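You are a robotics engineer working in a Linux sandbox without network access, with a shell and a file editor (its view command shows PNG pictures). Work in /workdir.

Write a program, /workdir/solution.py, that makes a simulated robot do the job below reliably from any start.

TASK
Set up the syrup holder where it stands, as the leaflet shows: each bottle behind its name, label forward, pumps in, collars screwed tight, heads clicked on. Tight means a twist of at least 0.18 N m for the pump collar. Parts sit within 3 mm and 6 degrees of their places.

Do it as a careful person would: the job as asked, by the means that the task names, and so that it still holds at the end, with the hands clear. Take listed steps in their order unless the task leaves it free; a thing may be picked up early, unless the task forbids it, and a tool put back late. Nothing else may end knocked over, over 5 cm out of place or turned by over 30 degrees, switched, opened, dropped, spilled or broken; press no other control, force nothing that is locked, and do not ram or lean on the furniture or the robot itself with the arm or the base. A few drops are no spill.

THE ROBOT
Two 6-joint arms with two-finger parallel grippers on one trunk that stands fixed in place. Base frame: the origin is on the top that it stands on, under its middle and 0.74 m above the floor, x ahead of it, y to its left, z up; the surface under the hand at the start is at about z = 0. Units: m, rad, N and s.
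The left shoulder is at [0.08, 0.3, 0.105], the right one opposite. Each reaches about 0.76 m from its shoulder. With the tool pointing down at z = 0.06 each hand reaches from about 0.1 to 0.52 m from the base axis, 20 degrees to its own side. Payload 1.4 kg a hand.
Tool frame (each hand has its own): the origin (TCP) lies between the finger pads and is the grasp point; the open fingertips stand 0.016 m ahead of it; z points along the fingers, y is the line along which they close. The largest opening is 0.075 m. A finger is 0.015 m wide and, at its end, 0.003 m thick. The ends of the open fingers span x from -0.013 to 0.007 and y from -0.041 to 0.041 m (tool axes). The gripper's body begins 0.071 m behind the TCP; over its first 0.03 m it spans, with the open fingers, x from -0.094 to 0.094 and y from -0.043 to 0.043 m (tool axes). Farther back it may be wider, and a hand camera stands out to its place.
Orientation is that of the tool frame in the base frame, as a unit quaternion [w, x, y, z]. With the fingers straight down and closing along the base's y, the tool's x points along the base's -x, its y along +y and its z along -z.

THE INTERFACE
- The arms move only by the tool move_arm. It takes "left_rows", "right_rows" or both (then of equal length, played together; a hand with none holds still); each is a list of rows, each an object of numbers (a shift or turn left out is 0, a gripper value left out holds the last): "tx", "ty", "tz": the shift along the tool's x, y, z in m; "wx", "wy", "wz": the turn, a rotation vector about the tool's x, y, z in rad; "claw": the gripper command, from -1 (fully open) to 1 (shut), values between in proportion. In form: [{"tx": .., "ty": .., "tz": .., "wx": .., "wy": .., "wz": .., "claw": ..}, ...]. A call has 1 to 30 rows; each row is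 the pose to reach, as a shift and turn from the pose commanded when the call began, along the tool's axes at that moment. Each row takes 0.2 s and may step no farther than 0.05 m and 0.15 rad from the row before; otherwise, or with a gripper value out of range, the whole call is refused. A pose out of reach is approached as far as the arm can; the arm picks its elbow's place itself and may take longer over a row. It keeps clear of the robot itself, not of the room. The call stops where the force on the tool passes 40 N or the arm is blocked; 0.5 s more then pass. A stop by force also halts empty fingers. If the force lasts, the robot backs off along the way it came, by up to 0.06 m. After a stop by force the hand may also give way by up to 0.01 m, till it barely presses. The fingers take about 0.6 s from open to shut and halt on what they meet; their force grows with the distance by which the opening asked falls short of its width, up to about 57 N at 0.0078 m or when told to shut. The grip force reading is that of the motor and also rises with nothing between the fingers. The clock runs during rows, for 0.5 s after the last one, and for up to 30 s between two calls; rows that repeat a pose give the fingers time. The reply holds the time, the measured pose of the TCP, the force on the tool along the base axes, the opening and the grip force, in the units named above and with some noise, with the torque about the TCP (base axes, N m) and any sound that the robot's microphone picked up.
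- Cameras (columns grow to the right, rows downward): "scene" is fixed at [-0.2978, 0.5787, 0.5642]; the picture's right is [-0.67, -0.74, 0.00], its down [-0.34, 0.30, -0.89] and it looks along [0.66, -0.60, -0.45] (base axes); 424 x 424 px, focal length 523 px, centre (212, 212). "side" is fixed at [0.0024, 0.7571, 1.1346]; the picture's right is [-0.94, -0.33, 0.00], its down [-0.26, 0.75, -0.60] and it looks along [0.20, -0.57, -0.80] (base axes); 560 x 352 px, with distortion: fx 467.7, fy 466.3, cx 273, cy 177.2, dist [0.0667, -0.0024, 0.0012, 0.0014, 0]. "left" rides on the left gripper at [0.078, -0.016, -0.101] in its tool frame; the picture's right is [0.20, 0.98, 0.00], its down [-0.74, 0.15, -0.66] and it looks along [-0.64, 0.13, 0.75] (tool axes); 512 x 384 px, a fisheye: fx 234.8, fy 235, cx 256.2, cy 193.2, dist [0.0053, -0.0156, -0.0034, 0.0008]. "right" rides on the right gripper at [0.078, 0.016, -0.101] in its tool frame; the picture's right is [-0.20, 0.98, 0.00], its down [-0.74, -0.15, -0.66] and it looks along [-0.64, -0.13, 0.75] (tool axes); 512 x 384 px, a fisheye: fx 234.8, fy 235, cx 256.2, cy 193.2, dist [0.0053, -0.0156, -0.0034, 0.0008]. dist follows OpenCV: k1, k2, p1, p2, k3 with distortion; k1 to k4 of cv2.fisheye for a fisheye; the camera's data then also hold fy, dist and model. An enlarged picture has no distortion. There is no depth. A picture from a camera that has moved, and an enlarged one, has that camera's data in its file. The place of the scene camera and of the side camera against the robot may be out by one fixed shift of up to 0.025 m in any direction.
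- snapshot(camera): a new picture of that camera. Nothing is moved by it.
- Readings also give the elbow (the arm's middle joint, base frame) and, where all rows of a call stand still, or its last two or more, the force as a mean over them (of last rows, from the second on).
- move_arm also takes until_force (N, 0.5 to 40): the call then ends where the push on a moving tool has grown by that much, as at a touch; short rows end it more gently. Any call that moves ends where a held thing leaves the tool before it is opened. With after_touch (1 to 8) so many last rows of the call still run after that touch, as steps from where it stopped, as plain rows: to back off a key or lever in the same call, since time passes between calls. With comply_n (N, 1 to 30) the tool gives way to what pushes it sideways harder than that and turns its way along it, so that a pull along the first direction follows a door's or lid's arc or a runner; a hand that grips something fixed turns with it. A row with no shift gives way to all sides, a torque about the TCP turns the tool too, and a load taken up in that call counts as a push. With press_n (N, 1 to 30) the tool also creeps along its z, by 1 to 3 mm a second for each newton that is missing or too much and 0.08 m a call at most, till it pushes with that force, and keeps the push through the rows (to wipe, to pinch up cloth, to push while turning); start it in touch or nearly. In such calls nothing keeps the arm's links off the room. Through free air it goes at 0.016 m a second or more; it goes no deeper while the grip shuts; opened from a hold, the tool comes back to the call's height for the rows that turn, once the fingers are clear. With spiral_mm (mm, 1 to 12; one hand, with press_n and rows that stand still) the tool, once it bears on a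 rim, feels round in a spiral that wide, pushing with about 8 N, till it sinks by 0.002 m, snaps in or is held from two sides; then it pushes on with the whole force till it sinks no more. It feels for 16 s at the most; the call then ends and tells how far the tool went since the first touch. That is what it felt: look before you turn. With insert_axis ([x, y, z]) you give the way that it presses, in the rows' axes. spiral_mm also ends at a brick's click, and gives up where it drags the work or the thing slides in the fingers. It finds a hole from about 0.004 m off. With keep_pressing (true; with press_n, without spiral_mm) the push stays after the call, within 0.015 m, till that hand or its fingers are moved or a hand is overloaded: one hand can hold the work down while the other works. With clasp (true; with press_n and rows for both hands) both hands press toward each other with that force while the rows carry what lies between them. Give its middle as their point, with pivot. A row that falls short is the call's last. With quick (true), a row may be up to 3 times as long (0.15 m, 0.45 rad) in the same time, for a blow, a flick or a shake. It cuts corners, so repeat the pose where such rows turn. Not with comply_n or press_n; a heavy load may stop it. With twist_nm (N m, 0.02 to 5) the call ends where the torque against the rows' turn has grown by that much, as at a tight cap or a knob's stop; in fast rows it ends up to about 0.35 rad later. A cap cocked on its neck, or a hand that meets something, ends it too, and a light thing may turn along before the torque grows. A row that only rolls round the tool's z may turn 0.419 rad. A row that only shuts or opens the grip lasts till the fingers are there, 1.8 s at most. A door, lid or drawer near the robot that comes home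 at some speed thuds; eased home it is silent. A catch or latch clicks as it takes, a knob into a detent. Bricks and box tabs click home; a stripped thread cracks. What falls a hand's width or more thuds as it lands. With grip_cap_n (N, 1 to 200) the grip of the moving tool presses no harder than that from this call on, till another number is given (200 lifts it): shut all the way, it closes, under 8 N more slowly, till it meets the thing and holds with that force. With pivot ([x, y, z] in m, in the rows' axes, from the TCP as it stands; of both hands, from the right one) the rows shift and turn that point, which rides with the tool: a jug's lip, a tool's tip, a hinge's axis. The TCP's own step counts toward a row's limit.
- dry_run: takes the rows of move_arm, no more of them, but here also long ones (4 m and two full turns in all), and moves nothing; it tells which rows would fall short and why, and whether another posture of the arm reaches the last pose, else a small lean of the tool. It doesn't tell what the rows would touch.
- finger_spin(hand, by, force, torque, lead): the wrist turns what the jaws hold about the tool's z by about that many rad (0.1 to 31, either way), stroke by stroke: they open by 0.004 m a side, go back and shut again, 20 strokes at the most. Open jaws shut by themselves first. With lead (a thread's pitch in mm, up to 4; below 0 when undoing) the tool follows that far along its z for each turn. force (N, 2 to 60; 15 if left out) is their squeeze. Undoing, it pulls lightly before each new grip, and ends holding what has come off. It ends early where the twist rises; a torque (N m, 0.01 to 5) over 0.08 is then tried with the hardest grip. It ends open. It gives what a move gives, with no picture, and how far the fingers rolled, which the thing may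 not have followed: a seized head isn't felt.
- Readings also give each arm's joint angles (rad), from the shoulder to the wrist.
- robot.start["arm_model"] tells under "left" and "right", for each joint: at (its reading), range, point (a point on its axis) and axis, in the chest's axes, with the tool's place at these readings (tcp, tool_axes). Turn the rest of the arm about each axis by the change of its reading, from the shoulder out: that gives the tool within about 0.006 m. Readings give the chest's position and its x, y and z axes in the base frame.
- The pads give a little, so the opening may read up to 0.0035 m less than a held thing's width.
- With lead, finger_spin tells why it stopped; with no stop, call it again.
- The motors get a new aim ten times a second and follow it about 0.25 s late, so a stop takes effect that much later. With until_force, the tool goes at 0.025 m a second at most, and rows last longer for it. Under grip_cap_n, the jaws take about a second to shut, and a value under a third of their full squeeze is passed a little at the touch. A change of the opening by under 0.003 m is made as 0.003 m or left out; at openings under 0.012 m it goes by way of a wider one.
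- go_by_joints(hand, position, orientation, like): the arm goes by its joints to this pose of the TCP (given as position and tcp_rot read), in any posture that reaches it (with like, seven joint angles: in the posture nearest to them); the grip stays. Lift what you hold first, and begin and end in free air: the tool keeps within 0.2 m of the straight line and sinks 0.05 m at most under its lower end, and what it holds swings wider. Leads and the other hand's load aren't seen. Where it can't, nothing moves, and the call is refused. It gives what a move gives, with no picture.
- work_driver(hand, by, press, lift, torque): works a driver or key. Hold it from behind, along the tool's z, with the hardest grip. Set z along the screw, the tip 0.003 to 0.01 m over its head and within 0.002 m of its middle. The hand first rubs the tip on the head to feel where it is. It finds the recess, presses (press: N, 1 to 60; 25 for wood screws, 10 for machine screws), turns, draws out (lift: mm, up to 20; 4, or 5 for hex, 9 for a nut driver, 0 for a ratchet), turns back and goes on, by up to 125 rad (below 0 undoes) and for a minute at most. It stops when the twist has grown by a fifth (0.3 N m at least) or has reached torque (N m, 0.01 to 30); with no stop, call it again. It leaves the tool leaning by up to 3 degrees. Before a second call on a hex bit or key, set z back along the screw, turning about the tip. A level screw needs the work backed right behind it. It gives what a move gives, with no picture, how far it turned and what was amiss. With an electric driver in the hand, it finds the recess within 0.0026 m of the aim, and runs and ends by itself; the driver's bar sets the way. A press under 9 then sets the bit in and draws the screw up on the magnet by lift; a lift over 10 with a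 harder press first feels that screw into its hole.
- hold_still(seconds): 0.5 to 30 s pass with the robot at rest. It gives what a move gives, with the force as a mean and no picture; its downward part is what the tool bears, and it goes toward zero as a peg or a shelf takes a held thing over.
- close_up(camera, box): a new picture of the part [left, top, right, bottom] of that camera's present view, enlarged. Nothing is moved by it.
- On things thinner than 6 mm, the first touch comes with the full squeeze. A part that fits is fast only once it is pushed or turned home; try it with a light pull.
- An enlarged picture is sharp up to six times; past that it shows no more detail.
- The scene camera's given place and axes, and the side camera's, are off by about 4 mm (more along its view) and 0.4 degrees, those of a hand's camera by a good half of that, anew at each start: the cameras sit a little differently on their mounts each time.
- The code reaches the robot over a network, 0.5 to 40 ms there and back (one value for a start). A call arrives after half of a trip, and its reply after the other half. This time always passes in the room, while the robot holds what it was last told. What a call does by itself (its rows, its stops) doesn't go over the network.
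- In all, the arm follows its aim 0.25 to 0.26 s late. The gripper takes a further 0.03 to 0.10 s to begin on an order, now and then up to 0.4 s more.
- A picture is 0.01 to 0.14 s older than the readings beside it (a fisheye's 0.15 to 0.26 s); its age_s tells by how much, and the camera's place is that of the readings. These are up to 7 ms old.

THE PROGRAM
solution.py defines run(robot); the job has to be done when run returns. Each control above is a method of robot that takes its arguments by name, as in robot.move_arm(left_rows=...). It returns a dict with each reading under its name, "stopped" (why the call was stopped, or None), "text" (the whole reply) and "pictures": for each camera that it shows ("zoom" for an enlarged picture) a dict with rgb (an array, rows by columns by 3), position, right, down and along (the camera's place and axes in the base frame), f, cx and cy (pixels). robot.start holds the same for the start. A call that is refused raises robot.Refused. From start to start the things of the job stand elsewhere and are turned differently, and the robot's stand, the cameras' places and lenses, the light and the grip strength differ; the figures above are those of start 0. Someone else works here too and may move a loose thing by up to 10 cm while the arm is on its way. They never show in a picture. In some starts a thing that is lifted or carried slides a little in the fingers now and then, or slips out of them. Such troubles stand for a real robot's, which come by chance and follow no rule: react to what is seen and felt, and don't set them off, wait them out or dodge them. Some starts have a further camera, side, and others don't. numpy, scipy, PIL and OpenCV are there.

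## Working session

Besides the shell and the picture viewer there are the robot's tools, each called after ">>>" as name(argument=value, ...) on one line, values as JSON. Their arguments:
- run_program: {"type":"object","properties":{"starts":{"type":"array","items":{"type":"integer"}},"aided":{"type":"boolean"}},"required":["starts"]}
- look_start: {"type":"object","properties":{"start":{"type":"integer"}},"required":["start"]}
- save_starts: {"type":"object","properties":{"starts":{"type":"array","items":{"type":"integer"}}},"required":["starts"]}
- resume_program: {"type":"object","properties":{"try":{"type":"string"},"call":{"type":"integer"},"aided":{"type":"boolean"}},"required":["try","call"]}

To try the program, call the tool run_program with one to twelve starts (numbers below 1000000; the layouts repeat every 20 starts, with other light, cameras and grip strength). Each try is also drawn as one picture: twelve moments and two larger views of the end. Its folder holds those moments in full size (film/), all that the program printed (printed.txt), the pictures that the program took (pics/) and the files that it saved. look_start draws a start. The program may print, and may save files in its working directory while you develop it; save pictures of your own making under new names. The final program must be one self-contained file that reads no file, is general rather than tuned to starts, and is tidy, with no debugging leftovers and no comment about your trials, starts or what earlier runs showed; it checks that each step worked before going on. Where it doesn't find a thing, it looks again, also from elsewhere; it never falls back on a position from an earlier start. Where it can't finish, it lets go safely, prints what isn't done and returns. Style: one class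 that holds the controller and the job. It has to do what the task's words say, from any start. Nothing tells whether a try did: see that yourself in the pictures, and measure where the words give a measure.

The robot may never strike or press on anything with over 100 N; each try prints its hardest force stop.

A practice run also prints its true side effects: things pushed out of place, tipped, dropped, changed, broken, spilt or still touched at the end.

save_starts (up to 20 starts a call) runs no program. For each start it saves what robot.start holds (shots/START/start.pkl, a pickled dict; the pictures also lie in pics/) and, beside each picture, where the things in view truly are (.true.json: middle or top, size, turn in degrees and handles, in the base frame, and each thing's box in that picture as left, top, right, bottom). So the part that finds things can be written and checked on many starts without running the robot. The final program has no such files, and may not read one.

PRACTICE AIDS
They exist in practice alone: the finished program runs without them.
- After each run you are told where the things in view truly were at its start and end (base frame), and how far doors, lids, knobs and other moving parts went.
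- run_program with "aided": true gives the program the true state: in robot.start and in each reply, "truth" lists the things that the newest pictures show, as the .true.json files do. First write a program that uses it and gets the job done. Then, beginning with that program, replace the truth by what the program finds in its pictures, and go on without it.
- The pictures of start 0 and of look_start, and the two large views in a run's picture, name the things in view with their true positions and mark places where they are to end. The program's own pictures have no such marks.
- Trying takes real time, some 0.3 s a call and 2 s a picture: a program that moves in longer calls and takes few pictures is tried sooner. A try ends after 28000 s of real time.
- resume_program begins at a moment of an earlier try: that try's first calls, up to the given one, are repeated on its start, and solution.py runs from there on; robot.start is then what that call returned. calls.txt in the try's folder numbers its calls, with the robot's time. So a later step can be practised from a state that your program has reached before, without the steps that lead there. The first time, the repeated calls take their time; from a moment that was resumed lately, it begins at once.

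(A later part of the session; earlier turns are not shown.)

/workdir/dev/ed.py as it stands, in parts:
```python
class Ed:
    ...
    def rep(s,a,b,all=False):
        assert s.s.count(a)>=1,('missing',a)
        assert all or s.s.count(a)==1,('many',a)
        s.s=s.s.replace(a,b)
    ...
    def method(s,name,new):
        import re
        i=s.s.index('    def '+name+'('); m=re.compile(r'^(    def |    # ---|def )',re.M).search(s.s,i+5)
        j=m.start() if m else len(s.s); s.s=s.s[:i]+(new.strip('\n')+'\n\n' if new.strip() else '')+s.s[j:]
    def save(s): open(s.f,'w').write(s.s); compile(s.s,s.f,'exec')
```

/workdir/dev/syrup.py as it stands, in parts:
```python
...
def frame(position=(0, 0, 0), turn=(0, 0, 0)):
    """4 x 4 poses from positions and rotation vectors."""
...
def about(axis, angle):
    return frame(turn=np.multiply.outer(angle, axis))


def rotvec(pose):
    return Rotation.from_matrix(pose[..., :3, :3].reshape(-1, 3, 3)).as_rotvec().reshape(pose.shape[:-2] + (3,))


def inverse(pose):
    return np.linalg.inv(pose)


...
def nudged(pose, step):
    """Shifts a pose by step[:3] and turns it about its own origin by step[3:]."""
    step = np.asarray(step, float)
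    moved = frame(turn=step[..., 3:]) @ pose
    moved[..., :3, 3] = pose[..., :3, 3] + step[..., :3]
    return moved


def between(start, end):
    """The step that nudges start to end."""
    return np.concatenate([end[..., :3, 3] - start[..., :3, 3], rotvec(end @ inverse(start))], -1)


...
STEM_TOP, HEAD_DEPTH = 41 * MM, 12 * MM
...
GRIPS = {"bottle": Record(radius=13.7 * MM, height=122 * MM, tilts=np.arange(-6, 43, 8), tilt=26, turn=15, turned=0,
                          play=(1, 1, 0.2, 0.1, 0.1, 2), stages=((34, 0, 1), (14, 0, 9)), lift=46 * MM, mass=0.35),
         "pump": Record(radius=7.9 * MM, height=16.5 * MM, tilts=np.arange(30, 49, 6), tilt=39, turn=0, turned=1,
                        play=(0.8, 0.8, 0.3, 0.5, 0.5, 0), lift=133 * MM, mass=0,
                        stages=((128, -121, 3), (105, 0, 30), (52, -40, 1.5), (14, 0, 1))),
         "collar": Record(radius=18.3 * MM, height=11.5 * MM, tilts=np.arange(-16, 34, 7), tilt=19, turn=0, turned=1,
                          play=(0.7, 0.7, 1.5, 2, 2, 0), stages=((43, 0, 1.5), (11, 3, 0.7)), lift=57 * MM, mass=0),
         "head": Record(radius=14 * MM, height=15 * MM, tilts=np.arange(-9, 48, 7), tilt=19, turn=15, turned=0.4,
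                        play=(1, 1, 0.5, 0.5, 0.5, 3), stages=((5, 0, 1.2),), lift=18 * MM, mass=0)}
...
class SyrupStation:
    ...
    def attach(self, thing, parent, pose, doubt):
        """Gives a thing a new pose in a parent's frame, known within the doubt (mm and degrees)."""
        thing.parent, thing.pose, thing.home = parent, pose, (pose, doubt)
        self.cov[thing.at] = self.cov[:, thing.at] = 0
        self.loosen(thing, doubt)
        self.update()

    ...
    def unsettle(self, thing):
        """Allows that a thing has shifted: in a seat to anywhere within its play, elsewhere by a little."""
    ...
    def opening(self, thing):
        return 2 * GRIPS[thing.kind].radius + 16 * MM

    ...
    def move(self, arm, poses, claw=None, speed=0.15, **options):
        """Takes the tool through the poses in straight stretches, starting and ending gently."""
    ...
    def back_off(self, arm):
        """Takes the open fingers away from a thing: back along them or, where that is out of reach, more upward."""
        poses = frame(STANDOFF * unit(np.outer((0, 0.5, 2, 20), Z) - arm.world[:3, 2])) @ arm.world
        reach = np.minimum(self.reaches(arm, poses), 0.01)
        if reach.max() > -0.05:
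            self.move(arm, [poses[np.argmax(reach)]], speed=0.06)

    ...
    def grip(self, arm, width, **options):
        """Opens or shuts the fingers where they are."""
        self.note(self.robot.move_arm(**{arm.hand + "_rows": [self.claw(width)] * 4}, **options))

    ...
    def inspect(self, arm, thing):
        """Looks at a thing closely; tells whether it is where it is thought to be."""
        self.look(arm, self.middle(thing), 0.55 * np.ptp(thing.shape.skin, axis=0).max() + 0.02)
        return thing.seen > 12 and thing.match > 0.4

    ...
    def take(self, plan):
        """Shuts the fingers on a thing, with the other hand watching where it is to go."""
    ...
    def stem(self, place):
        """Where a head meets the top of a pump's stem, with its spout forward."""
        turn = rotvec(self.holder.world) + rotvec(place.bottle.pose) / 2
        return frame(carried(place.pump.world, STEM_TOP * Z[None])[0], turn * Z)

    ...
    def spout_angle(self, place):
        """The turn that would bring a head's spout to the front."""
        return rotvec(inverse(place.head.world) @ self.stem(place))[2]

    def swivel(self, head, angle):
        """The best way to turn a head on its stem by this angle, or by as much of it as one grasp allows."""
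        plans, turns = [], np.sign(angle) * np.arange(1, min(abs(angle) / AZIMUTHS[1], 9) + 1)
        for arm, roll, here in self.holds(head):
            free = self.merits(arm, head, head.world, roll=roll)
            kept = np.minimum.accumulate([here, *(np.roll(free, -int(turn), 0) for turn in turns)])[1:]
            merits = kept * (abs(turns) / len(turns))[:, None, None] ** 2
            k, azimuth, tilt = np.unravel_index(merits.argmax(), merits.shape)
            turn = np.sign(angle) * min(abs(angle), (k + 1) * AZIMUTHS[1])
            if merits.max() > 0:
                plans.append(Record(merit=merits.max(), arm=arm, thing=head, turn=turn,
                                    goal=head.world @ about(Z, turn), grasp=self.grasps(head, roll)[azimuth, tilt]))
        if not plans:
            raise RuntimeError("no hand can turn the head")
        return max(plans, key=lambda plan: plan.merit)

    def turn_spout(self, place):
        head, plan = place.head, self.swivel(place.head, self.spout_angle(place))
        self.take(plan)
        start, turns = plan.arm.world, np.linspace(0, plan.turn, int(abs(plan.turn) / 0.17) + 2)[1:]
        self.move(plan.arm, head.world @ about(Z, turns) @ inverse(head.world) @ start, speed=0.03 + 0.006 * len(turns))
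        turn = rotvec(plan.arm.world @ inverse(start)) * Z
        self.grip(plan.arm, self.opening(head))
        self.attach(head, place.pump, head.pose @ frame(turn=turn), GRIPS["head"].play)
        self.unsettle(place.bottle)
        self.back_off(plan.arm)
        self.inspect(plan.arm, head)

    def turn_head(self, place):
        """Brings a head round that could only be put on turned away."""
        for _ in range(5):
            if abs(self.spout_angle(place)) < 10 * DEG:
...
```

View /workdir/runs/042_start249/film.png

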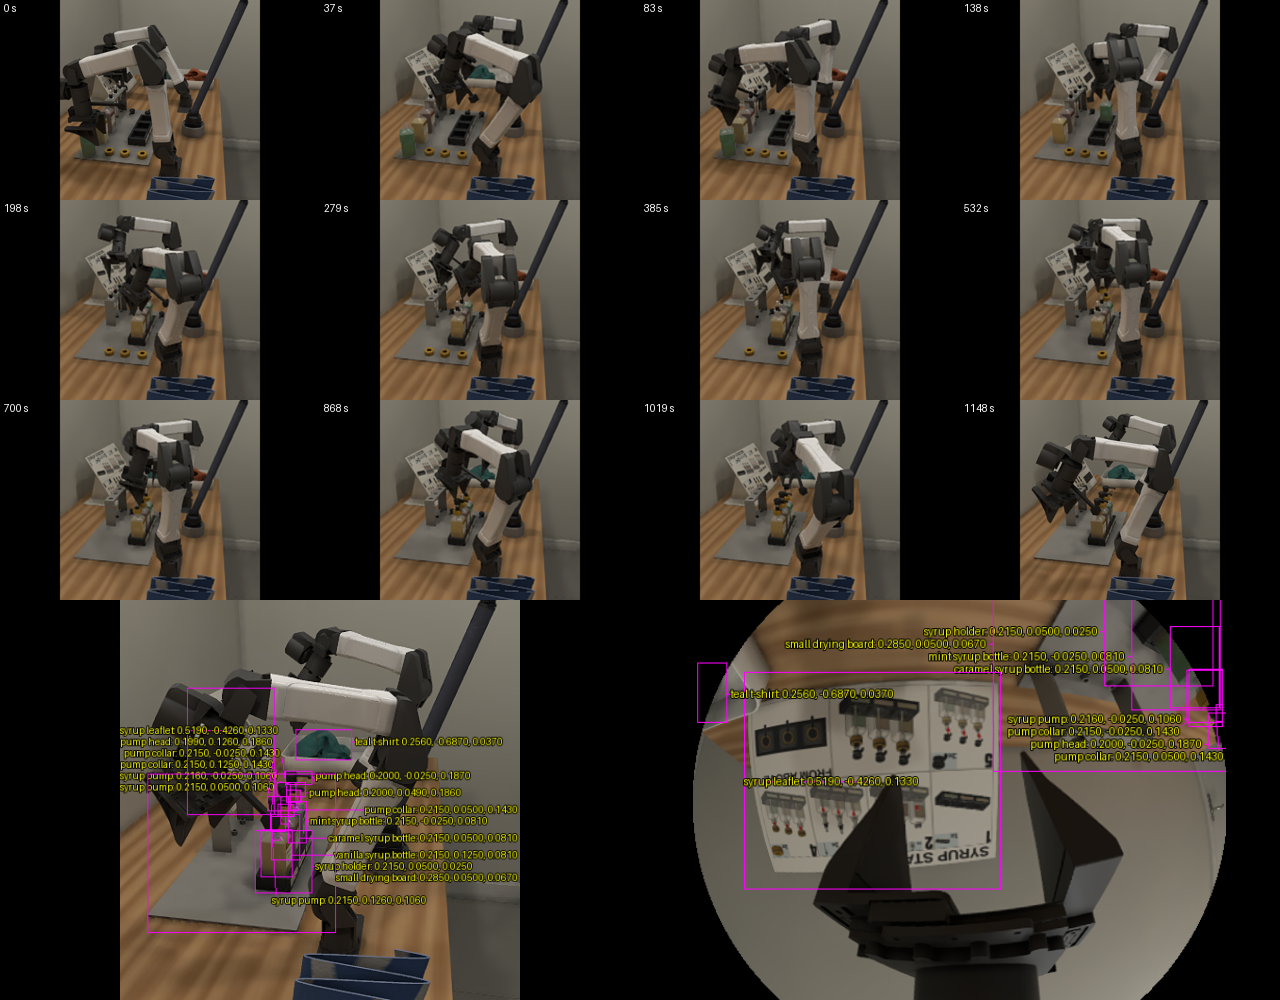

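```bash
cd /workdir/dev; cat > q30.py <<'E'
import sys,glob,re
for d in sorted(sum([glob.glob('/workdir/runs/'+p) for p in sys.argv[1:]],[])):
    try: L=open(d+'/trace.txt').read().split('\n')
    except: continue
    T=[l for l in L if l.startswith('  truth')]
    if not T: continue
    H=[h for h in T[-1].replace('  truth ','').split('; ') if h.startswith('head')]
    sp=[l for l in L if re.match(r'\d+:spout',l)]
    print(d.split('/')[-1],' | '.join(h[5:] for h in H),len(sp))
E
python q30.py '03[0-7]*' '04*' | cut -c1-130 | tail -90
```

```text
030_start143 220 -186 19 y0 t0 | 282 -186 19 y0 t0 | 344 -186 19 y0 t0 0
030_start146 250 75 186 y-90 t0 | 250 0 186 y-92 t1 | 250 -75 186 y-91 t1 0
030_start147 249 75 186 y-92 t0 | 250 1 186 y-91 t1 | 251 -74 186 y-93 t1 0
030_start149 162 -109 19 y175 t0 | 232 -136 19 y0 t0 | 315 -118 19 y178 t0 0
030_start150 250 50 186 y-91 t0 | 250 124 186 y-91 t0 | 250 -25 186 y-90 t2 0
030_start151 250 75 186 y-91 t1 | 250 1 186 y-92 t1 | 250 -75 186 y-93 t1 0
030_start152 250 75 186 y-89 t0 | 250 1 186 y-91 t1 | 250 -74 186 y-93 t1 0
030_start156 250 74 186 y-90 t0 | 249 1 186 y-91 t1 | 251 -75 186 y-91 t1 0
030_start157 251 75 186 y-91 t1 | 250 -1 185 y-89 t2 | 251 -75 186 y-91 t1 0
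030_start158 250 76 186 y-92 t0 | 250 1 186 y-91 t1 | 250 -73 186 y-92 t1 0
031_start143 220 -186 19 y0 t0 | 282 -186 19 y0 t0 | 344 -186 19 y0 t0 0
032_start143 250 77 186 y-97 t1 | 250 1 186 y-92 t1 | 251 -74 186 y-92 t1 0
032_start149 200 -25 186 y-92 t2 | 200 50 186 y-90 t0 | 200 125 186 y-91 t0 0
032_start160 250 175 186 y-91 t0 | 250 100 186 y-91 t0 | 251 24 186 y-91 t1 0
032_start161 250 50 186 y-91 t1 | 250 125 186 y-90 t1 | 249 -24 186 y-93 t1 0
032_start162 250 75 186 y-92 t0 | 251 -74 186 y-92 t1 | 250 0 186 y-91 t1 0
032_start164 250 75 186 y-90 t0 | 251 1 186 y-92 t1 | 250 -74 186 y-90 t1 0
032_start165 194 -161 19 y-82 t0 | 250 74 186 y-90 t1 | 361 -166 19 y18 t0 0
032_start168 250 75 186 y-93 t1 | 249 1 186 y-93 t1 | 344 -186 19 y0 t0 0
032_start173 250 76 186 y-91 t1 | 249 1 186 y-93 t1 | 249 -74 186 y-93 t1 0
032_start174 250 -75 186 y-90 t1 | 250 75 186 y-90 t0 | 250 0 186 y-90 t1 0
032_start175 249 75 186 y-92 t0 | 250 0 186 y-91 t1 | 251 -74 186 y-94 t1 0
032_start179 250 75 186 y-92 t0 | 251 0 186 y-91 t0 | 250 -74 186 y-92 t2 0
035_start165 250 75 186 y-91 t0 | 250 0 186 y-91 t1 | 250 -73 186 y-90 t1 1
035_start168 250 76 186 y-90 t0 | 250 1 186 y-91 t1 | 249 -74 186 y-91 t1 0
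035_start203 250 75 186 y-91 t0 | 250 0 186 y-91 t1 | 251 -74 186 y-93 t1 1
035_start205 250 75 186 y-91 t0 | 250 0 186 y-89 t1 | 250 -74 186 y-90 t1 1
035_start206 250 75 186 y-91 t1 | 249 1 186 y-91 t1 | 250 -75 186 y-91 t1 0
035_start209 200 -24 186 y-91 t1 | 200 50 186 y-92 t1 | 199 125 186 y-92 t1 0
035_start211 251 74 186 y-91 t1 | 251 -1 186 y-91 t1 | 250 -74 186 y-92 t1 0
035_start212 250 76 186 y-90 t0 | 250 1 186 y-91 t1 | 250 -74 186 y-92 t2 0
035_start213 250 75 186 y-91 t1 | 251 0 186 y-90 t1 | 250 -75 186 y-93 t1 0
035_start216 250 75 186 y-92 t0 | 251 0 186 y-89 t0 | 250 -75 186 y-92 t1 0
035_start217 250 75 186 y-91 t0 | 250 0 186 y-90 t0 | 249 -75 186 y-91 t2 0
035_start218 250 76 186 y-91 t0 | 249 1 186 y-91 t1 | 249 -75 186 y-92 t2 0
036_start220 250 176 186 y-92 t0 | 250 100 186 y-90 t1 | 249 25 186 y-92 t1 0
036_start221 250 49 186 y-90 t1 | 250 125 186 y-90 t1 | 249 -24 186 y-92 t1 0
036_start222 250 76 186 y-92 t0 | 249 -74 186 y-92 t2 | 250 0 186 y-91 t1 0
036_start224 250 75 186 y-91 t0 | 249 1 186 y-92 t1 | 250 -74 186 y-92 t1 0
036_start225 250 -1 186 y-90 t0 | 250 75 186 y-89 t0 | 250 -74 186 y-91 t1 0
036_start227 250 75 186 y-91 t1 | 250 2 186 y-91 t1 | 250 -73 186 y-91 t1 0
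036_start228 250 75 186 y-92 t0 | 249 0 186 y-91 t1 | 250 -74 186 y-91 t1 0
036_start229 162 -109 19 y175 t0 | 226 -142 19 y-82 t0 | 276 -83 19 y110 t0 0
036_start230 250 50 186 y-91 t1 | 250 125 186 y-90 t0 | 249 -24 186 y-92 t1 0
036_start234 250 -75 186 y-91 t1 | 250 76 186 y-92 t0 | 248 0 186 y-92 t0 0
036_start235 250 75 186 y-92 t0 | 250 0 186 y-91 t1 | 249 -75 186 y-93 t1 0
036_start239 249 75 186 y-92 t0 | 250 1 186 y-91 t1 | 250 -75 186 y-91 t1 0
037_start229 199 -24 186 y-90 t1 | 200 126 186 y-91 t1 | 200 49 186 y-92 t1 0
040_start249 199 -24 186 y-91 t1 | 200 49 186 y-92 t0 | 200 124 186 y-92 t0 0
040_start254 250 -75 186 y-91 t1 | 250 75 186 y-91 t0 | 249 0 186 y-91 t1 0
042_start240 250 175 186 y-92 t1 | 250 100 186 y-92 t0 | 250 25 187 y-91 t2 1
042_start242 250 74 186 y-90 t0 | 250 -1 186 y-88 t1 | 250 -74 186 y-93 t2 1
042_start243 250 76 186 y-91 t1 | 249 0 186 y-90 t2 | 250 -74 185 y-91 t2 3
042_start245 250 74 186 y-90 t1 | 251 0 186 y-91 t0 | 250 -74 186 y-90 t1 2
042_start246 250 76 186 y-91 t1 | 250 0 186 y-91 t0 | 250 -75 186 y-91 t1 0
042_start248 250 74 186 y-90 t1 | 249 0 186 y-89 t1 | 250 -75 186 y-91 t2 3
042_start249 200 49 186 y-88 t1 | 199 126 186 y-91 t1 | 200 -25 187 y-89 t4 6
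042_start254 250 -1 186 y-89 t0 | 249 75 186 y-90 t1 | 249 -75 186 y-91 t1 4
```

```bash
cd /workdir/dev; sed -n 824,972p ../runs/042_start249/trace.txt | grep -v "truth\|err" | cut -c1-170
```

```text
#### put_head y=-75 call 689 t=970
dumped s689.pkl at call 689
  take head (306.0 -132.5 9.8 | -0.2 1.3 -91.2) right 60/41 102/42 to (206.2 -26.4 187.8 | 0.0 0.0 -50.5)
  move 690 r by [ 168.2   -9.6 -113.8] 25° off [ 1.  -2.5  2. ] [-0.4 -0.4 -0.4] F [ 1. -2.  1.] w 43.7
  move 691 l by [ 1.8 30.3 43.9] 35° off [-0.4  0.6  0.3] [-0.2 -0.3  0.4] F [-1. -2.  1.] w 74.8
  look 692 r W ok hea 56:0.91
  look 693 r Z ok hea 56:0.89
  move 694 r by [  8.6  16.7 -20.1] 1° off [-0.7  0.   0.3] [0.  0.1 0.3] F [-1. -2.  0.] w 43.7
  look 695 r Z ok hea 54:0.85
  move 696 r by [  5.5   9.  -11.1] 0° off [-0.8 -0.3  1.4] [ 0.1 -0.   0. ] F [-1. -3.  3.] w 43.7
  look 697 r Z ok hea 56:0.77
  move 699 r by [ 0.  0. 18.] 0° off [-2.  -2.  -5.5] [-0.5  1.2 -0.2] F [ 0.  0. -1.] w 27.0
  look 700 r Z ok hea 46:0.54 held(307.4 -133.5 21.5 | 1.1 8.1 -82.8)
  move 701 r by [-97.1 102.9 182.5] 35° off [ 0.6  0.3 -2.9] [-0.3 -0.  -0. ] F [-2. -0. -2.] w 27.0
  look 702 l W ok hea 33:0.85 held(205.2 -26.1 202.3 | -0.5 -0.3 -54.0)
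  look 703 r W ok van 29:0.41 hea 20:0.45 held(205.7 -28.1 201.8 | -0.3 0.2 -54.0)
  look 704 r Z ok van 27:0.26 hea 22:0.73 held(207.4 -28.8 199.0 | 1.2 -3.4 -52.0)
  move 705 r by [-2.2  4.9 -5.7] 4° off [-0.5  0.7  3.2] [ 0.3 -0.3  0.1] F [-0. -0. -2.] w 27.0
  look 706 r Z ok van 30:0.40 hea 20:0.61 held(205.1 -26.2 196.0 | 0.6 1.1 -51.2)
  look 707 l Z ok hea 33:0.61 held(206.9 -30.6 196.8 | -0.4 1.2 -51.1)
  off [ 4.2 -2.   9. ]
  move 708 r by [-0.9  4.  -4. ] 1° off [0.5 0.8 1.6] [-0.   0.1  0.2] F [0. 1. 1.] w 27.0
  look 709 r Z ok van 29:0.41 hea 20:0.74 held(205.5 -25.1 194.6 | 0.3 -0.1 -50.6)
  look 710 l Z ok hea 32:0.66 held(205.7 -25.3 194.4 | -0.0 -0.8 -50.5)
  off [-0.5  0.4  6.6]
  move 712 r by [  1.1  -1.5 -10.6] 1° off [ 0.5 -0.8  3.1] [ 0.7 -0.2 -0. ] F [-2.  1.  0.] w 27.0
  press 713 6 [ 1. -0.  8.]
  look 714 r Z ok van 29:0.38 hea 28:0.56 held(207.9 -28.5 186.8 | -0.4 -0.8 -51.4)
  look 715 l Z ok hea 33:0.58 held(208.2 -28.0 186.5 | -0.6 -1.2 -51.8)
  off [ 3.2  0.7 -1.4]
  press 716 0 [-0.  0.  0.]
  move 717 r by [-3.3  2.7  4.8] 4° off [-1.1 -0.2 -1.6] [-0.6  0.2 -0.4] F [-0. -1. -1.] w 27.0
  look 718 r Z ok van 30:0.43 hea 23:0.63 hea 22:0.32 held(202.7 -26.7 189.9 | 0.2 1.1 -49.1)
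  look 719 l Z ok hea 34:0.65 held(202.5 -26.1 189.5 | 0.3 0.8 -49.4)
  off [-1.8 -2.4  1.7]
  move 720 r by [ 2.9 -0.2  3.3] 1° off [ 0.  -0.4 -1.1] [-0.3  0.1  0.2] F [-1.  0. -2.] w 27.0
  look 721 r Z ok van 33:0.42 hea 20:0.70 held(205.2 -26.3 191.7 | 0.2 0.0 -48.7)
  look 722 l Z ok hea 34:0.74 held(205.3 -26.5 191.9 | -0.2 0.1 -48.9)
  off [ 0.2 -0.5  4. ]
  move 724 r by [ 1.4 -0.8 -8. ] 0° off [-1.4  0.3  2.9] [ 0.8 -0.3  0.2] F [-2. -1. -2.] w 26.9
  press 725 6 [-0. -0.  7.]
  look 726 r Z ok van 33:0.39 hea 18:0.58 held(206.4 -27.1 186.5 | -0.3 -1.1 -48.9)
  look 727 l Z ok hea 34:0.56 held(206.4 -27.2 186.5 | -0.4 -1.0 -49.3)
  off [ 1.3 -0.  -1.4]
  press 728 0 [-2. -1. -2.]
  move 729 r by [-1.8  1.6  4.6] 1° off [-0.5 -0.1 -0. ] [ 0.1 -0.   0.1] F [-2. -1.  2.] w 26.9
  look 730 r Z ok van 33:0.36 hea 21:0.81 held(200.5 -21.4 195.4 | 0.9 -1.6 -50.1)
  look 731 l Z ok hea 30:0.90 held(197.8 -16.8 194.1 | 1.8 -2.8 -50.4)
  off [-12.1   0.2   6.2]
  move 732 r by [ 7.3 -8.  -0.7] 4° off [-0.2  1.3  0.9] [ 0.2 -0.1 -0.1] F [-1.  0. -2.] w 26.9
  look 733 r Z ok van 35:0.40 hea 20:0.90 held(205.9 -24.7 193.5 | -0.1 0.2 -49.0)
  look 734 l Z ok hea 31:1.00 held(205.6 -24.4 193.3 | 0.1 -0.4 -48.9)
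  off [-1.2  1.   5.4]
  move 735 r by [-0.  -1.5 -0.4] 0° off [ 1.6 -0.1 -0.2] [-0.  -0.3 -0. ] F [0. 1. 0.] w 26.9
  look 736 r Z ok van 35:0.34 hea 20:1.00 held(208.0 -26.0 192.9 | -0.4 0.4 -49.3)
  look 737 l Z ok hea 31:0.97 held(207.8 -26.0 192.8 | -0.3 -0.1 -49.3)
  off [1.4 1.6 4.9]
  move 738 r by [-2.1  0.   0.1] 0° off [-0.2 -1.   0.2] [-0.2  0.1 -0.2] F [ 0. -1. -3.] w 26.9
  look 739 r Z ok van 35:0.40 hea 20:1.00 held(205.7 -27.3 192.9 | -0.0 0.6 -49.4)
  look 740 l Z ok hea 31:0.97 held(205.5 -27.4 193.0 | 0.1 0.2 -49.4)
  off [ 1.1 -1.1  5.1]
  move 742 r by [ 1.1  0.2 -9.1] 0° off [-0.7  0.   4.2] [ 0.6 -0.6  0.2] F [-1. -0.  1.] w 26.9
  press 743 6 [0. 0. 4.]
  look 744 r Z ok van 35:0.40 held(206.3 -27.2 185.2 | -0.4 -0.0 -49.0)
  look 745 l Z ok hea 31:0.81 held(205.8 -26.9 185.0 | -0.2 -0.1 -49.2)
  off [ 0.9 -0.3 -2.9]
   ! 746 move_arm None ['heard: snap']
  press 746 19 [-1. -2. 15.]
  look 747 r Z ok van 35:0.40 held(206.2 -27.9 176.3 | 0.5 0.7 -49.2)
  look 748 l Z ok hea 30:0.87 held(206.0 -26.8 175.6 | 0.5 0.3 -49.3)
  off [  0.4  -0.4 -12.2]
  press 749 0 [ 0. -1. -1.]
  move 751 r by [  6.2 -26.6  29.2] 0° off [-4.1 -1.8 -4.6] [-1.3  0.7 -0.2] F [-1. -0. -2.] w 44.0
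  look 752 r Z ok van 35:0.31 hea 39:0.72
#### turn_head y=-75 call 752 t=1051
dumped s752.pkl at call 752
752:spout 50.4
  take head (205.9 -24.6 175.3 | -0.9 1.3 -48.4) left -77/34 -48/35 to (205.9 -24.6 175.3 | -0.9 1.3 -18.4)
  move 753 r by [-43.1 -86.4  51.3] 39° off [0.  1.2 2.2] [-0.1 -0.1  0.4] F [-0.  1. -1.] w 74.9
  move 754 l by [ 17.8 -88.6 -44.6] 32° off [-2.   1.3  0.9] [ 0.1  0.1 -0.2] F [-0. -0.  0.] w 43.7
  move 755 r by [171.7 -13.5 -69.4] 7° off [ 0.1 -2.  -0.9] [ 0.1 -0.3 -0.4] F [-1.  0.  1.] w 74.9
  look 756 l W ok hea 58:0.93
  look 757 l Z ok hea 57:0.88
  move 758 l by [  5.1 -18.  -21. ] 0° off [-0.4 -1.4  0.6] [-0.2  0.  -0.4] F [ 0. -1.  1.] w 43.7
  look 759 l Z ok hea 57:0.93
  move 760 l by [  2.2  -6.7 -12.6] 0° off [ 1.1 -0.4  0.7] [ 0.1 -0.1  0. ] F [1. 0. 1.] w 43.7
  look 761 l Z ok hea 54:0.94
  move 763 l by [-3.1 -1.5 -0. ] 30° off [-0.5 -0.2  0.4] [ 0.1  0.3 -0.6] F [-0. -0.  4.] w 26.7
  move 765 l by [-14.9  16.7  33.2] 0° off [-0.5 -0.4 -2. ] [0.6 0.2 0.1] F [ 0.  0. -2.] w 43.7
  look 766 l Z ok hea 56:0.88
766:spout 22.0
  take head (207.2 -27.4 175.8 | -0.4 0.7 -19.5) left -77/31 -57/31 to (207.2 -27.4 175.8 | -0.4 0.7 0.5)
  move 767 l by [13.6  3.8  4.2] 17° off [0.2 0.7 1.8] [-0.5 -0.2  0.2] F [-2.  1. -2.] w 43.7
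  move 768 r by [-94.1 -62.1  20.6] 31° off [-0.3  1.4 -0.3] [0.2 0.1 0.3] F [-0.  3. -2.] w 74.9
  look 769 l W ok hea 60:0.95
  look 770 l Z ok hea 60:0.87
  move 771 l by [  1.4 -12.6 -22.8] 1° off [-0.8 -0.1  1.7] [-0.2  0.3 -0.2] F [0. 1. 0.] w 43.7
  look 772 l Z ok hea 60:0.92
  move 773 l by [  2.6  -7.4 -14.6] 0° off [ 0.7  0.6 -0.4] [ 0.1 -0.2 -0.1] F [0. 1. 1.] w 43.7
  look 774 l Z ok hea 60:0.92
  move 776 l by [-2.2 -1.1  0. ] 20° off [-0.3 -0.1 -0.2] [ 0.3 -0.2 -0.7] F [ 2. -1.  2.] w 27.2
  move 778 l by [-11.   17.1  34.5] 0° off [ 0.1 -0.7 -2.7] [0.  0.2 0.5] F [ 1. -0. -1.] w 44.2
  look 779 l Z ok hea 59:0.88
#### aim_spouts y=0 call 779 t=1095
dumped s779.pkl at call 779
  move 780 l by [ 37.3 104.4  11.1] 20° off [0.2 1.8 1. ] [-0.1  0.3  0.1] F [-1.  0. -0.] w 75.0
  look 781 l W ok hea 64:0.98 hea 49:0.92 hea 60:0.95
  look 782 l Z ok hea 49:0.86
  look 783 l Z ok hea 64:0.97 hea 60:0.95
  look 784 l Z ok hea 64:0.95 hea 60:0.95
  move 785 l by [137.7 -41.1  32. ] 65° off [ 2.6 -1.   3.7] [-0.  -0.5 -0.1] F [ 3. -1.  3.] w 75.0
  move 786 r by [-19.8 123.3   5.5] 45° off [ 1.1 -2.8 -1.8] [-0.3  0.   0.4] F [ 0. -1. -2.] w 74.9
  look 787 r W ok hea 61:0.95 hea 57:0.75 hea 56:0.96
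  look 788 r Z ok hea 61:0.93 hea 68:0.87 hea 56:0.93
  look 789 r Z ok hea 61:0.93 hea 68:0.88 hea 56:0.91
  look 790 r Z ok hea 61:0.95 hea 68:0.85 hea 56:0.91
790:spout 4.3
  take head (205.7 -26.2 176.6 | 0.9 2.1 -1.3) right 26/38 31/38 to (205.7 -26.2 176.6 | 0.9 2.1 3.0)
  move 791 r by [-50.   61.7  -2.6] 9° off [-0.3  1.4  2.8] [-0.1  0.1 -0.4] F [ 1. -1. -2.] w 44.0
  move 792 l by [-11.4 -22.  -77.6] 21° off [-3.  -0.6  0.7] [ 0.5  0.  -0.2] F [ 1. -0.  1.] w 75.0
  look 793 r W ok hea 55:0.95
  look 794 r Z ok hea 55:0.87
  move 795 r by [ 14.1   5.6 -22.3] 1° off [-0.1  0.8 -0.1] [ 0.3 -0.1  0.1] F [-0.  0.  1.] w 44.0
  look 796 r Z ok hea 56:0.95
  move 797 r by [  8.    3.5 -11.6] 0° off [ 0.3 -0.9  0.5] [-0.1  0.1  0.1] F [-2. -0.  1.] w 44.0
  look 798 r Z ok hea 51:0.90
  move 800 r by [ 0.3 -0.5  0. ] 4° off [-0.4  0.1 -0. ] [-0.2  0.3 -0.7] F [0. 2. 1.] w 26.7
  move 802 r by [-21.  -12.6  31.6] 0° off [-0.4 -0.4 -1.2] [-0.1  0.1  0.4] F [-0.  0. -1.] w 43.7
  look 803 r Z ok hea 58:0.93
  move 804 r by [-20.5  -4.3  37.5] 30° off [-0.1 -0.3  3.1] [ 0.4 -0.2 -0. ] F [-0.  1.  2.] w 74.8
  move 805 l by [-126.4   80.7   39.5] 86° off [ 1.2  1.  -0.1] [-0.7  0.4 -0.3] F [-1.  0. -2.] w 75.0
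  look 806 l W ok van 15:0.27 hea 66:0.88
  look 807 l Z ok 
  look 808 l Z ok hea 66:0.86
  look 809 l Z ok hea 66:0.88
  move 810 r by [ 66.9 -51.8 -33.4] 44° off [-0.3 -0.1 -1.3] [-0.   0.1  0.2] F [-0. -1. -3.] w 74.8
  look 811 r W ok hea 62:0.97
  look 812 r Z ok hea 62:0.94
  look 813 r Z ok hea 62:0.97
  look 814 r Z ok hea 62:0.94
  spouts -0.8 1.3 0.9
```

```bash
cd /workdir/dev; cat > q31.py <<'E'
import sys,glob,re
for d in sorted(sum([glob.glob('/workdir/runs/'+p) for p in sys.argv[1:]],[])):
    L=open(d+'/trace.txt').read().split('\n')
    print(d.split('/')[-1])
    on=False
    for l in L:
        if l.startswith('#### put_head'): on=True
        if not on: continue
        if re.match(r'\d+:spout',l): print('    ',l,end=' ')
        if l.startswith('  take'): print('  ',l[:140])
        if l.startswith('  truth'):
            H=[h[5:] for h in l.split('; ') if h.startswith('head') and int(h.split()[3])>100]
            if H!=globals().get('last'): print('          ->',' | '.join(H)); last=H
E
python q31.py '042*' | cut -c1-150
```

```text
042_start240
     take head (221.4 -94.1 8.5 | -0.5 0.7 -45.5) left -55/34 -11/33 to (269.3 171.2 187.5 | 0.0 0.0 -1.8)
          -> 250 175 186 y-92 t1
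     take head (282.5 -73.7 9.0 | -0.1 -0.8 87.7) right 117/41 27/40 to (267.6 96.2 187.6 | 0.0 0.0 -2.3)
          -> 250 175 186 y-92 t1 | 250 100 186 y-92 t1
     take head (344.8 -74.4 9.0 | -0.1 -1.0 89.4) right 89/27 48/26 to (267.4 21.5 187.3 | 0.0 0.0 48.0)
          -> 250 175 186 y-92 t1 | 250 100 186 y-92 t0 | 256 13 186 y-41 t1
     686:spout -50.1      take head (268.2 21.4 175.1 | -0.3 -0.6 48.4) right 78/41 28/41 to (268.2 21.4 175.1 | -0.3 -0.6 -1.7)
          -> 250 175 186 y-92 t1 | 250 100 186 y-92 t0 | 250 25 187 y-91 t2
042_start242
     take head (200.4 -159.5 9.0 | -0.1 -0.8 88.5) right 108/41 18/40 to (266.6 72.3 188.7 | 0.0 0.0 -1.9)
          -> 250 75 186 y-91 t1
     take head (257.7 -166.9 8.6 | 0.7 0.3 -156.9) right -7/32 77/33 to (268.4 -1.1 185.6 | 0.0 0.0 -72.7)
          -> 250 74 186 y-90 t0 | 260 14 186 y-161 t0
     737:spout 73.6      take head (267.7 -1.4 175.0 | -0.2 -0.4 -73.6) left -93/40 -19/40 to (267.7 -1.4 175.0 | -0.2 -0.4 0.0)
          -> 250 74 186 y-90 t0 | 250 -1 186 y-88 t2
     take head (342.4 -174.1 8.5 | -0.2 -1.4 89.0) right 88/48 -2/47 to (264.7 -78.5 186.8 | 0.0 0.0 -2.9)
          -> 250 74 186 y-90 t0 | 250 -1 186 y-88 t1 | 250 -74 186 y-93 t2
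042_start243
     take head (232.1 -160.1 9.6 | 0.1 -0.3 89.8) right 99/40 29/40 to (273.1 85.9 187.6 | 0.0 0.0 19.4)
          -> 251 70 186 y-71 t1
     556:spout -20.4      take head (276.0 85.7 175.9 | 0.4 0.1 19.7) left -10/40 -31/40 to (276.0 85.7 175.9 | 0.4 0.1 -0.8)
          -> 250 76 186 y-91 t1
     take head (294.3 -159.2 9.4 | 0.0 -0.9 91.1) right 100/34 50/33 to (275.2 9.9 187.8 | 0.0 0.0 40.3)
          -> 250 76 186 y-91 t1 | 253 -10 186 y-51 t2
     600:spout -39.9      take head (275.9 10.6 175.5 | -0.1 -0.9 40.0) right 70/34 31/33 to (275.9 10.6 175.5 | -0.1 -0.9 0.1)
          -> 250 76 186 y-91 t1 | 250 0 187 y-90 t2
     take head (356.5 -158.7 9.3 | -0.1 -0.6 91.0) right 90/48 0/47 to (275.8 -65.1 187.1 | 0.0 0.0 -0.7)
          -> 250 76 186 y-91 t1 | 249 0 186 y-90 t2 | 249 -74 185 y-93 t2
     656:spout 2.7      take head (277.0 -65.3 175.7 | -2.6 0.3 -2.7) right 25/35 27/35 to (277.0 -65.3 175.7 | -2.6 0.3 -0.0)
          -> 250 76 186 y-91 t1 | 249 0 186 y-90 t2 | 250 -74 185 y-91 t2
042_start245
     take head (219.3 -154.1 10.3 | -0.5 0.0 7.2) right -12/33 60/33 to (269.0 80.7 187.3 | 0.0 0.0 80.7)
          -> 262 59 186 y-12 t1
     565:spout -78.9      take head (269.5 80.5 176.1 | -0.4 -0.5 79.9) right 99/40 21/41 to (269.5 80.5 176.1 | -0.4 -0.5 0.9)
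          -> 250 74 186 y-90 t1
     take head (292.3 -163.9 9.7 | -0.1 -0.9 90.2) right 99/48 9/47 to (271.5 5.7 187.8 | 0.0 0.0 -0.2)
          -> 250 74 186 y-90 t1 | 251 0 186 y-92 t1
     take head (366.1 -143.6 9.2 | 0.2 -0.8 109.0) right 62/43 13/42 to (273.2 -69.0 187.8 | 0.0 0.0 60.5)
          -> 250 74 186 y-90 t1 | 251 0 186 y-91 t0 | 258 -87 186 y-32 t1
     638:spout -58.3      take head (273.6 -68.4 175.9 | -0.7 -0.6 59.6) right 78/41 21/41 to (273.6 -68.4 175.9 | -0.7 -0.6 1.4)
          -> 250 74 186 y-90 t1 | 251 0 186 y-91 t0 | 250 -74 186 y-90 t1
042_start246
     take head (218.5 -167.7 9.6 | 0.1 -0.5 90.0) right 109/41 19/40 to (263.1 78.0 188.0 | 0.0 0.0 -0.5)
          -> 250 76 186 y-91 t2
     take head (281.3 -166.3 8.8 | -0.1 -1.2 90.6) right 110/41 18/40 to (262.8 1.2 188.4 | 0.0 0.0 -1.2)
          -> 250 76 186 y-91 t1 | 250 0 186 y-91 t1
     take head (356.8 -150.1 8.9 | -0.3 -0.7 64.9) right 67/43 2/42 to (264.4 -74.5 187.4 | 0.0 0.0 -0.3)
          -> 250 76 186 y-91 t1 | 250 0 186 y-91 t0 | 250 -75 186 y-91 t1
042_start248
     take head (217.7 -179.9 9.3 | 0.0 -0.5 86.0) right 105/40 15/40 to (278.3 62.2 187.3 | 0.0 0.0 -4.6)
          -> 250 74 186 y-90 t1
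     take head (274.0 -201.4 9.0 | -0.3 0.7 -86.6) right 62/32 65/33 to (272.9 -13.6 187.2 | 0.0 0.0 -84.7)
          -> 250 74 186 y-90 t1 | 263 16 186 y-172 t0
     638:spout 82.1      take head (273.3 -11.7 175.0 | -0.4 0.0 -84.8) left -94/40 -14/40 to (273.3 -11.7 175.0 | -0.4 0.0 -4.8)
          -> 250 74 186 y-90 t1 | 249 1 186 y-92 t0
     take head (341.7 -187.6 8.7 | -0.1 -0.8 86.1) right 86/48 -4/47 to (268.3 -88.8 187.2 | 0.0 0.0 -4.9)
          -> 250 74 186 y-90 t1 | 249 1 186 y-92 t0 | 250 -74 186 y-93 t2
     697:spout 4.1      take head (272.6 -12.9 176.0 | -1.1 0.2 -5.9) right 23/34 27/34 to (272.6 -12.9 176.0 | -1.1 0.2 -1.8)
          -> 250 74 186 y-90 t1 | 249 0 186 y-89 t1 | 250 -74 186 y-93 t2
     711:spout 3.1      take head (269.6 -88.3 175.5 | -1.4 1.1 -6.8) right 20/34 23/34 to (269.6 -88.3 175.5 | -1.4 1.1 -3.7)
          -> 250 74 186 y-90 t1 | 249 0 186 y-89 t1 | 250 -75 186 y-91 t2
042_start249
     take head (223.1 -120.8 9.0 | -0.2 -0.7 91.3) right 110/34 59/33 to (204.2 124.0 188.6 | 0.0 0.0 39.7)
          -> 203 116 186 y-51 t1
     615:spout -40.2      take head (202.8 124.8 176.4 | 0.2 -0.7 40.5) left -16/29 -57/29 to (202.8 124.8 176.4 | 0.2 -0.7 0.2)
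          -> 200 126 186 y-91 t2
     take head (152.2 -125.8 9.8 | 0.2 0.7 -95.1) right 115/32 100/33 to (204.4 48.1 187.8 | 0.0 0.0 -109.8)
          -> 222 64 186 y158 t2 | 200 126 186 y-91 t1
     662:spout 110.5      take head (204.4 49.7 176.1 | -0.0 -0.6 -111.8) left -91/39 -21/40 to (204.4 49.7 176.1 | -0.0 -0.6 -41.8)
          -> 204 60 186 y-133 t2 | 200 126 186 y-91 t1
     676:spout 44.5      take head (205.1 48.3 176.1 | 0.2 0.6 -41.6) left -72/33 -28/33 to (205.1 48.3 176.1 | 0.2 0.6 2.9)
          -> 200 49 187 y-88 t2 | 200 126 186 y-91 t1
     take head (306.0 -132.5 9.8 | -0.2 1.3 -91.2) right 60/41 102/42 to (206.2 -26.4 187.8 | 0.0 0.0 -50.5)
          -> 200 49 186 y-88 t1 | 199 126 186 y-91 t1 | 206 -13 186 y-141 t1
     752:spout 50.4      take head (205.9 -24.6 175.3 | -0.9 1.3 -48.4) left -77/34 -48/35 to (205.9 -24.6 175.3 | -0.9 1.3 -18.4)
          -> 200 49 186 y-88 t1 | 199 126 186 y-91 t1 | 201 -19 186 y-111 t1
     766:spout 22.0      take head (207.2 -27.4 175.8 | -0.4 0.7 -19.5) left -77/31 -57/31 to (207.2 -27.4 175.8 | -0.4 0.7 0.5)
          -> 200 49 186 y-88 t1 | 199 126 186 y-91 t1 | 200 -24 187 y-92 t3
     790:spout 4.3      take head (205.7 -26.2 176.6 | 0.9 2.1 -1.3) right 26/38 31/38 to (205.7 -26.2 176.6 | 0.9 2.1 3.0)
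          -> 200 49 186 y-88 t1 | 199 126 186 y-91 t1 | 200 -25 187 y-89 t4
042_start254
     take head (264.9 -172.2 9.3 | -0.1 -1.1 88.9) right 108/34 37/33 to (251.7 73.8 188.2 | 0.0 0.0 18.0)
          -> 250 70 186 y-71 t1
     536:spout -19.7      take head (251.6 73.9 176.0 | -0.2 -0.5 18.5) right 48/34 29/33 to (251.6 73.9 176.0 | -0.2 -0.5 -1.3)
          -> 249 75 186 y-90 t1
     take head (184.1 -171.2 9.8 | 1.1 -0.1 176.9) right -34/25 58/26 to (251.0 -1.6 187.8 | 0.0 0.0 -91.4)
          -> 266 15 186 y-178 t1 | 249 75 186 y-90 t1
     588:spout 87.5      take head (251.1 -1.0 175.8 | 0.1 0.2 -88.0) left -98/33 -18/33 to (251.1 -1.0 175.8 | 0.1 0.2 -8.0)
          -> 250 2 186 y-98 t1 | 249 75 186 y-90 t1
     take head (327.3 -172.4 9.7 | -0.2 -0.9 89.1) right 88/34 17/33 to (248.6 -76.7 188.0 | 0.0 0.0 17.9)
          -> 250 2 186 y-98 t1 | 249 75 186 y-90 t1 | 250 -80 186 y-71 t1
     632:spout -20.2      take head (248.5 -76.6 175.6 | -0.3 0.2 18.7) right 48/33 27/33 to (248.5 -76.6 175.6 | -0.3 0.2 -1.5)
          -> 250 2 186 y-98 t1 | 249 75 186 y-90 t1 | 249 -75 186 y-91 t1
     657:spout 10.2      take head (250.0 -1.8 176.7 | -1.0 1.0 -8.9) left -39/34 -29/34 to (250.0 -1.8 176.7 | -1.0 1.0 1.2)
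          -> 250 -1 186 y-89 t0 | 249 75 186 y-90 t1 | 249 -75 186 y-91 t1
```

```bash
cd /workdir/runs; grep -h "slipped" 03*/printed.txt 04*/printed.txt | sed 's/end calls.*min [0-9]* //' | cut -c1-150; grep -l "slipped" 03*/printed.txt 04*/printed.txt | wc -l; ls -d 03* 04* | wc -l
```

```text
170:the vanilla slipped out. 653:INJECT head 51 658:something has been moved. 849:the left hand found no free way.
122:the vanilla slipped out. 655:the collar does not go into its place. 918:spout 3.1
64:the mint slipped out. 170:the mint slipped out. 701:INJECT head 69 705:something has been moved.
96:the caramel slipped out.
64:the mint slipped out. 686:spout -50.1
68:the mint slipped out. 737:spout 73.6
6
81
```

```bash
cd /workdir/dev; cat ed.py; cat > e43.py <<'E'
from ed import *
e=Ed()
e.rep("turn=15, turned=0.4,","turn=15, turned=0.3,")
e.method('turn_spout','''    def turn_spout(self, place):
        """Turns a head on its stem toward the front, and leaves it level."""
        head, plan = place.head, self.swivel(place.head, self.spout_angle(place))
        arm, shares = plan.arm, np.linspace(0, 1, int(abs(plan.turn) / 0.17) + 2)[1:]
        self.take(plan)
        goal = self.stem(place) @ about(Z, plan.rest)
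        held, step = inverse(head.world) @ arm.world, between(head.world, goal) * (0, 0, 0, 1, 1, 1)
        self.move(arm, nudged(head.world, np.outer(shares, step)) @ held, speed=0.03 + 0.006 * len(shares))
        turn = rotvec(inverse(place.pump.world) @ arm.world @ inverse(held)) * Z
        self.grip(arm, self.opening(head))
        self.attach(head, place.pump, frame((STEM_TOP - HEAD_DEPTH) * Z, turn), GRIPS["head"].play)
        self.unsettle(place.bottle)
        self.back_off(arm)
        self.inspect(arm, head)
''')
e.rep("""thing=head, turn=turn,
""","""thing=head, turn=turn, rest=turn - angle,
""")
e.save()
E
python e43.py; grep -n "def turn_spout" -A20 syrup.py; grep -n "rest=turn" -B3 -A3 syrup.py
```

```text
class Ed:
    def __init__(s,f='/workdir/dev/syrup.py'): s.f=f; s.s=open(f).read()
    def rep(s,a,b,all=False):
        assert s.s.count(a)>=1,('missing',a)
        assert all or s.s.count(a)==1,('many',a)
        s.s=s.s.replace(a,b)
    def span(s,a,b,new):
        i=s.s.index(a); j=s.s.index(b,i+1) if b else len(s.s); s.s=s.s[:i]+new+s.s[j:]
    def method(s,name,new):
        import re
        i=s.s.index('    def '+name+'('); m=re.compile(r'^(    def |    # ---|def )',re.M).search(s.s,i+5)
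        j=m.start() if m else len(s.s); s.s=s.s[:i]+(new.strip('\n')+'\n\n' if new.strip() else '')+s.s[j:]
    def save(s): open(s.f,'w').write(s.s); compile(s.s,s.f,'exec')
1493:    def turn_spout(self, place):
1494-        """Turns a head on its stem toward the front, and leaves it level."""
1495-        head, plan = place.head, self.swivel(place.head, self.spout_angle(place))
1496-        arm, shares = plan.arm, np.linspace(0, 1, int(abs(plan.turn) / 0.17) + 2)[1:]
1497-        self.take(plan)
1498-        goal = self.stem(place) @ about(Z, plan.rest)
1499-        held, step = inverse(head.world) @ arm.world, between(head.world, goal) * (0, 0, 0, 1, 1, 1)
1500-        self.move(arm, nudged(head.world, np.outer(shares, step)) @ held, speed=0.03 + 0.006 * len(shares))
1501-        turn = rotvec(inverse(place.pump.world) @ arm.world @ inverse(held)) * Z
1502-        self.grip(arm, self.opening(head))
1503-        self.attach(head, place.pump, frame((STEM_TOP - HEAD_DEPTH) * Z, turn), GRIPS["head"].play)
1504-        self.unsettle(place.bottle)
1505-        self.back_off(arm)
1506-        self.inspect(arm, head)
1507-
1508-    def turn_head(self, place):
1509-        """Brings a head round that could only be put on turned away."""
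1510-        for _ in range(5):
1511-            if abs(self.spout_angle(place)) < 10 * DEG:
1512-                return
1513-            self.turn_spout(place)
1484-            k, azimuth, tilt = np.unravel_index(merits.argmax(), merits.shape)
1485-            turn = np.sign(angle) * min(abs(angle), (k + 1) * AZIMUTHS[1])
1486-            if merits.max() > 0:
1487:                plans.append(Record(merit=merits.max(), arm=arm, thing=head, turn=turn, rest=turn - angle,
1488-                                    goal=head.world @ about(Z, turn), grasp=self.grasps(head, roll)[azimuth, tilt]))
1489-        if not plans:
1490-            raise RuntimeError("no hand can turn the head")
```

```bash
cd /workdir/dev; export OMP_NUM_THREADS=1 OPENBLAS_NUM_THREADS=1; (timeout 500 python dry3.py "range(0,10)" "list(range(10))" > /tmp/d1.txt 2>&1 &) ; timeout 500 python dry3.py "range(0,10)" "list(range(10,20))" > /tmp/d2.txt 2>&1; sleep 20; cat /tmp/d1.txt /tmp/d2.txt
```

```text
0 L0 53s | hea:l-10/40 | hea:r29/40 | hea:r40/26 hea:r29/33 noroute
1 L1 43s | hea:r19/47 | hea:r20/40 | hea:r0/47
2 L2 41s | hea:r20/40 | hea:r80/33 hea:l-19/33 | hea:r0/40
3 L3 37s | hea:r20/40 | hea:r20/33 | hea:r0/40
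4 L4 32s | hea:r20/40 | hea:r20/33 | hea:r9/47
5 L5 46s | hea:r20/40 | hea:r49/33 hea:r20/40 hea:l-30/40 | hea:r12/42 hea:r29/40
6 L6 40s | hea:r59/33 hea:r29/40 | hea:r20/40 | hea:r8/36
7 L7 34s | hea:r20/40 | hea:r20/40 | hea:r0/47
8 L8 38s | hea:r49/33 hea:r29/40 | hea:r29/26 | hea:r0/40
0 L10 45s | hea:r19/47 | hea:r29/33 | hea:r29/26 hea:r29/33
1 L11 37s | hea:r20/40 | hea:r20/33 | hea:r0/40
2 L12 38s | hea:r20/40 | hea:r20/33 | hea:r0/40
3 L13 32s | hea:r20/40 | hea:r20/33 | hea:r0/40
4 L14 47s | hea:r9/47 | hea:r69/33 hea:l-19/40 | hea:r0/47 hea:l-30/33
5 L15 35s | hea:r20/40 | hea:r20/40 | hea:r0/47
6 L16 45s | hea:r59/33 hea:r29/40 | hea:r20/40 | hea:r40/26 hea:r29/33
7 L17 31s | hea:r29/40 | hea:r20/40 | hea:r0/47
8 L18 36s | hea:r49/33 hea:r29/40 | hea:r20/33 | hea:r0/40
9 L19 33s | hea:r20/40 | hea:r20/33 | hea:r0/40
```

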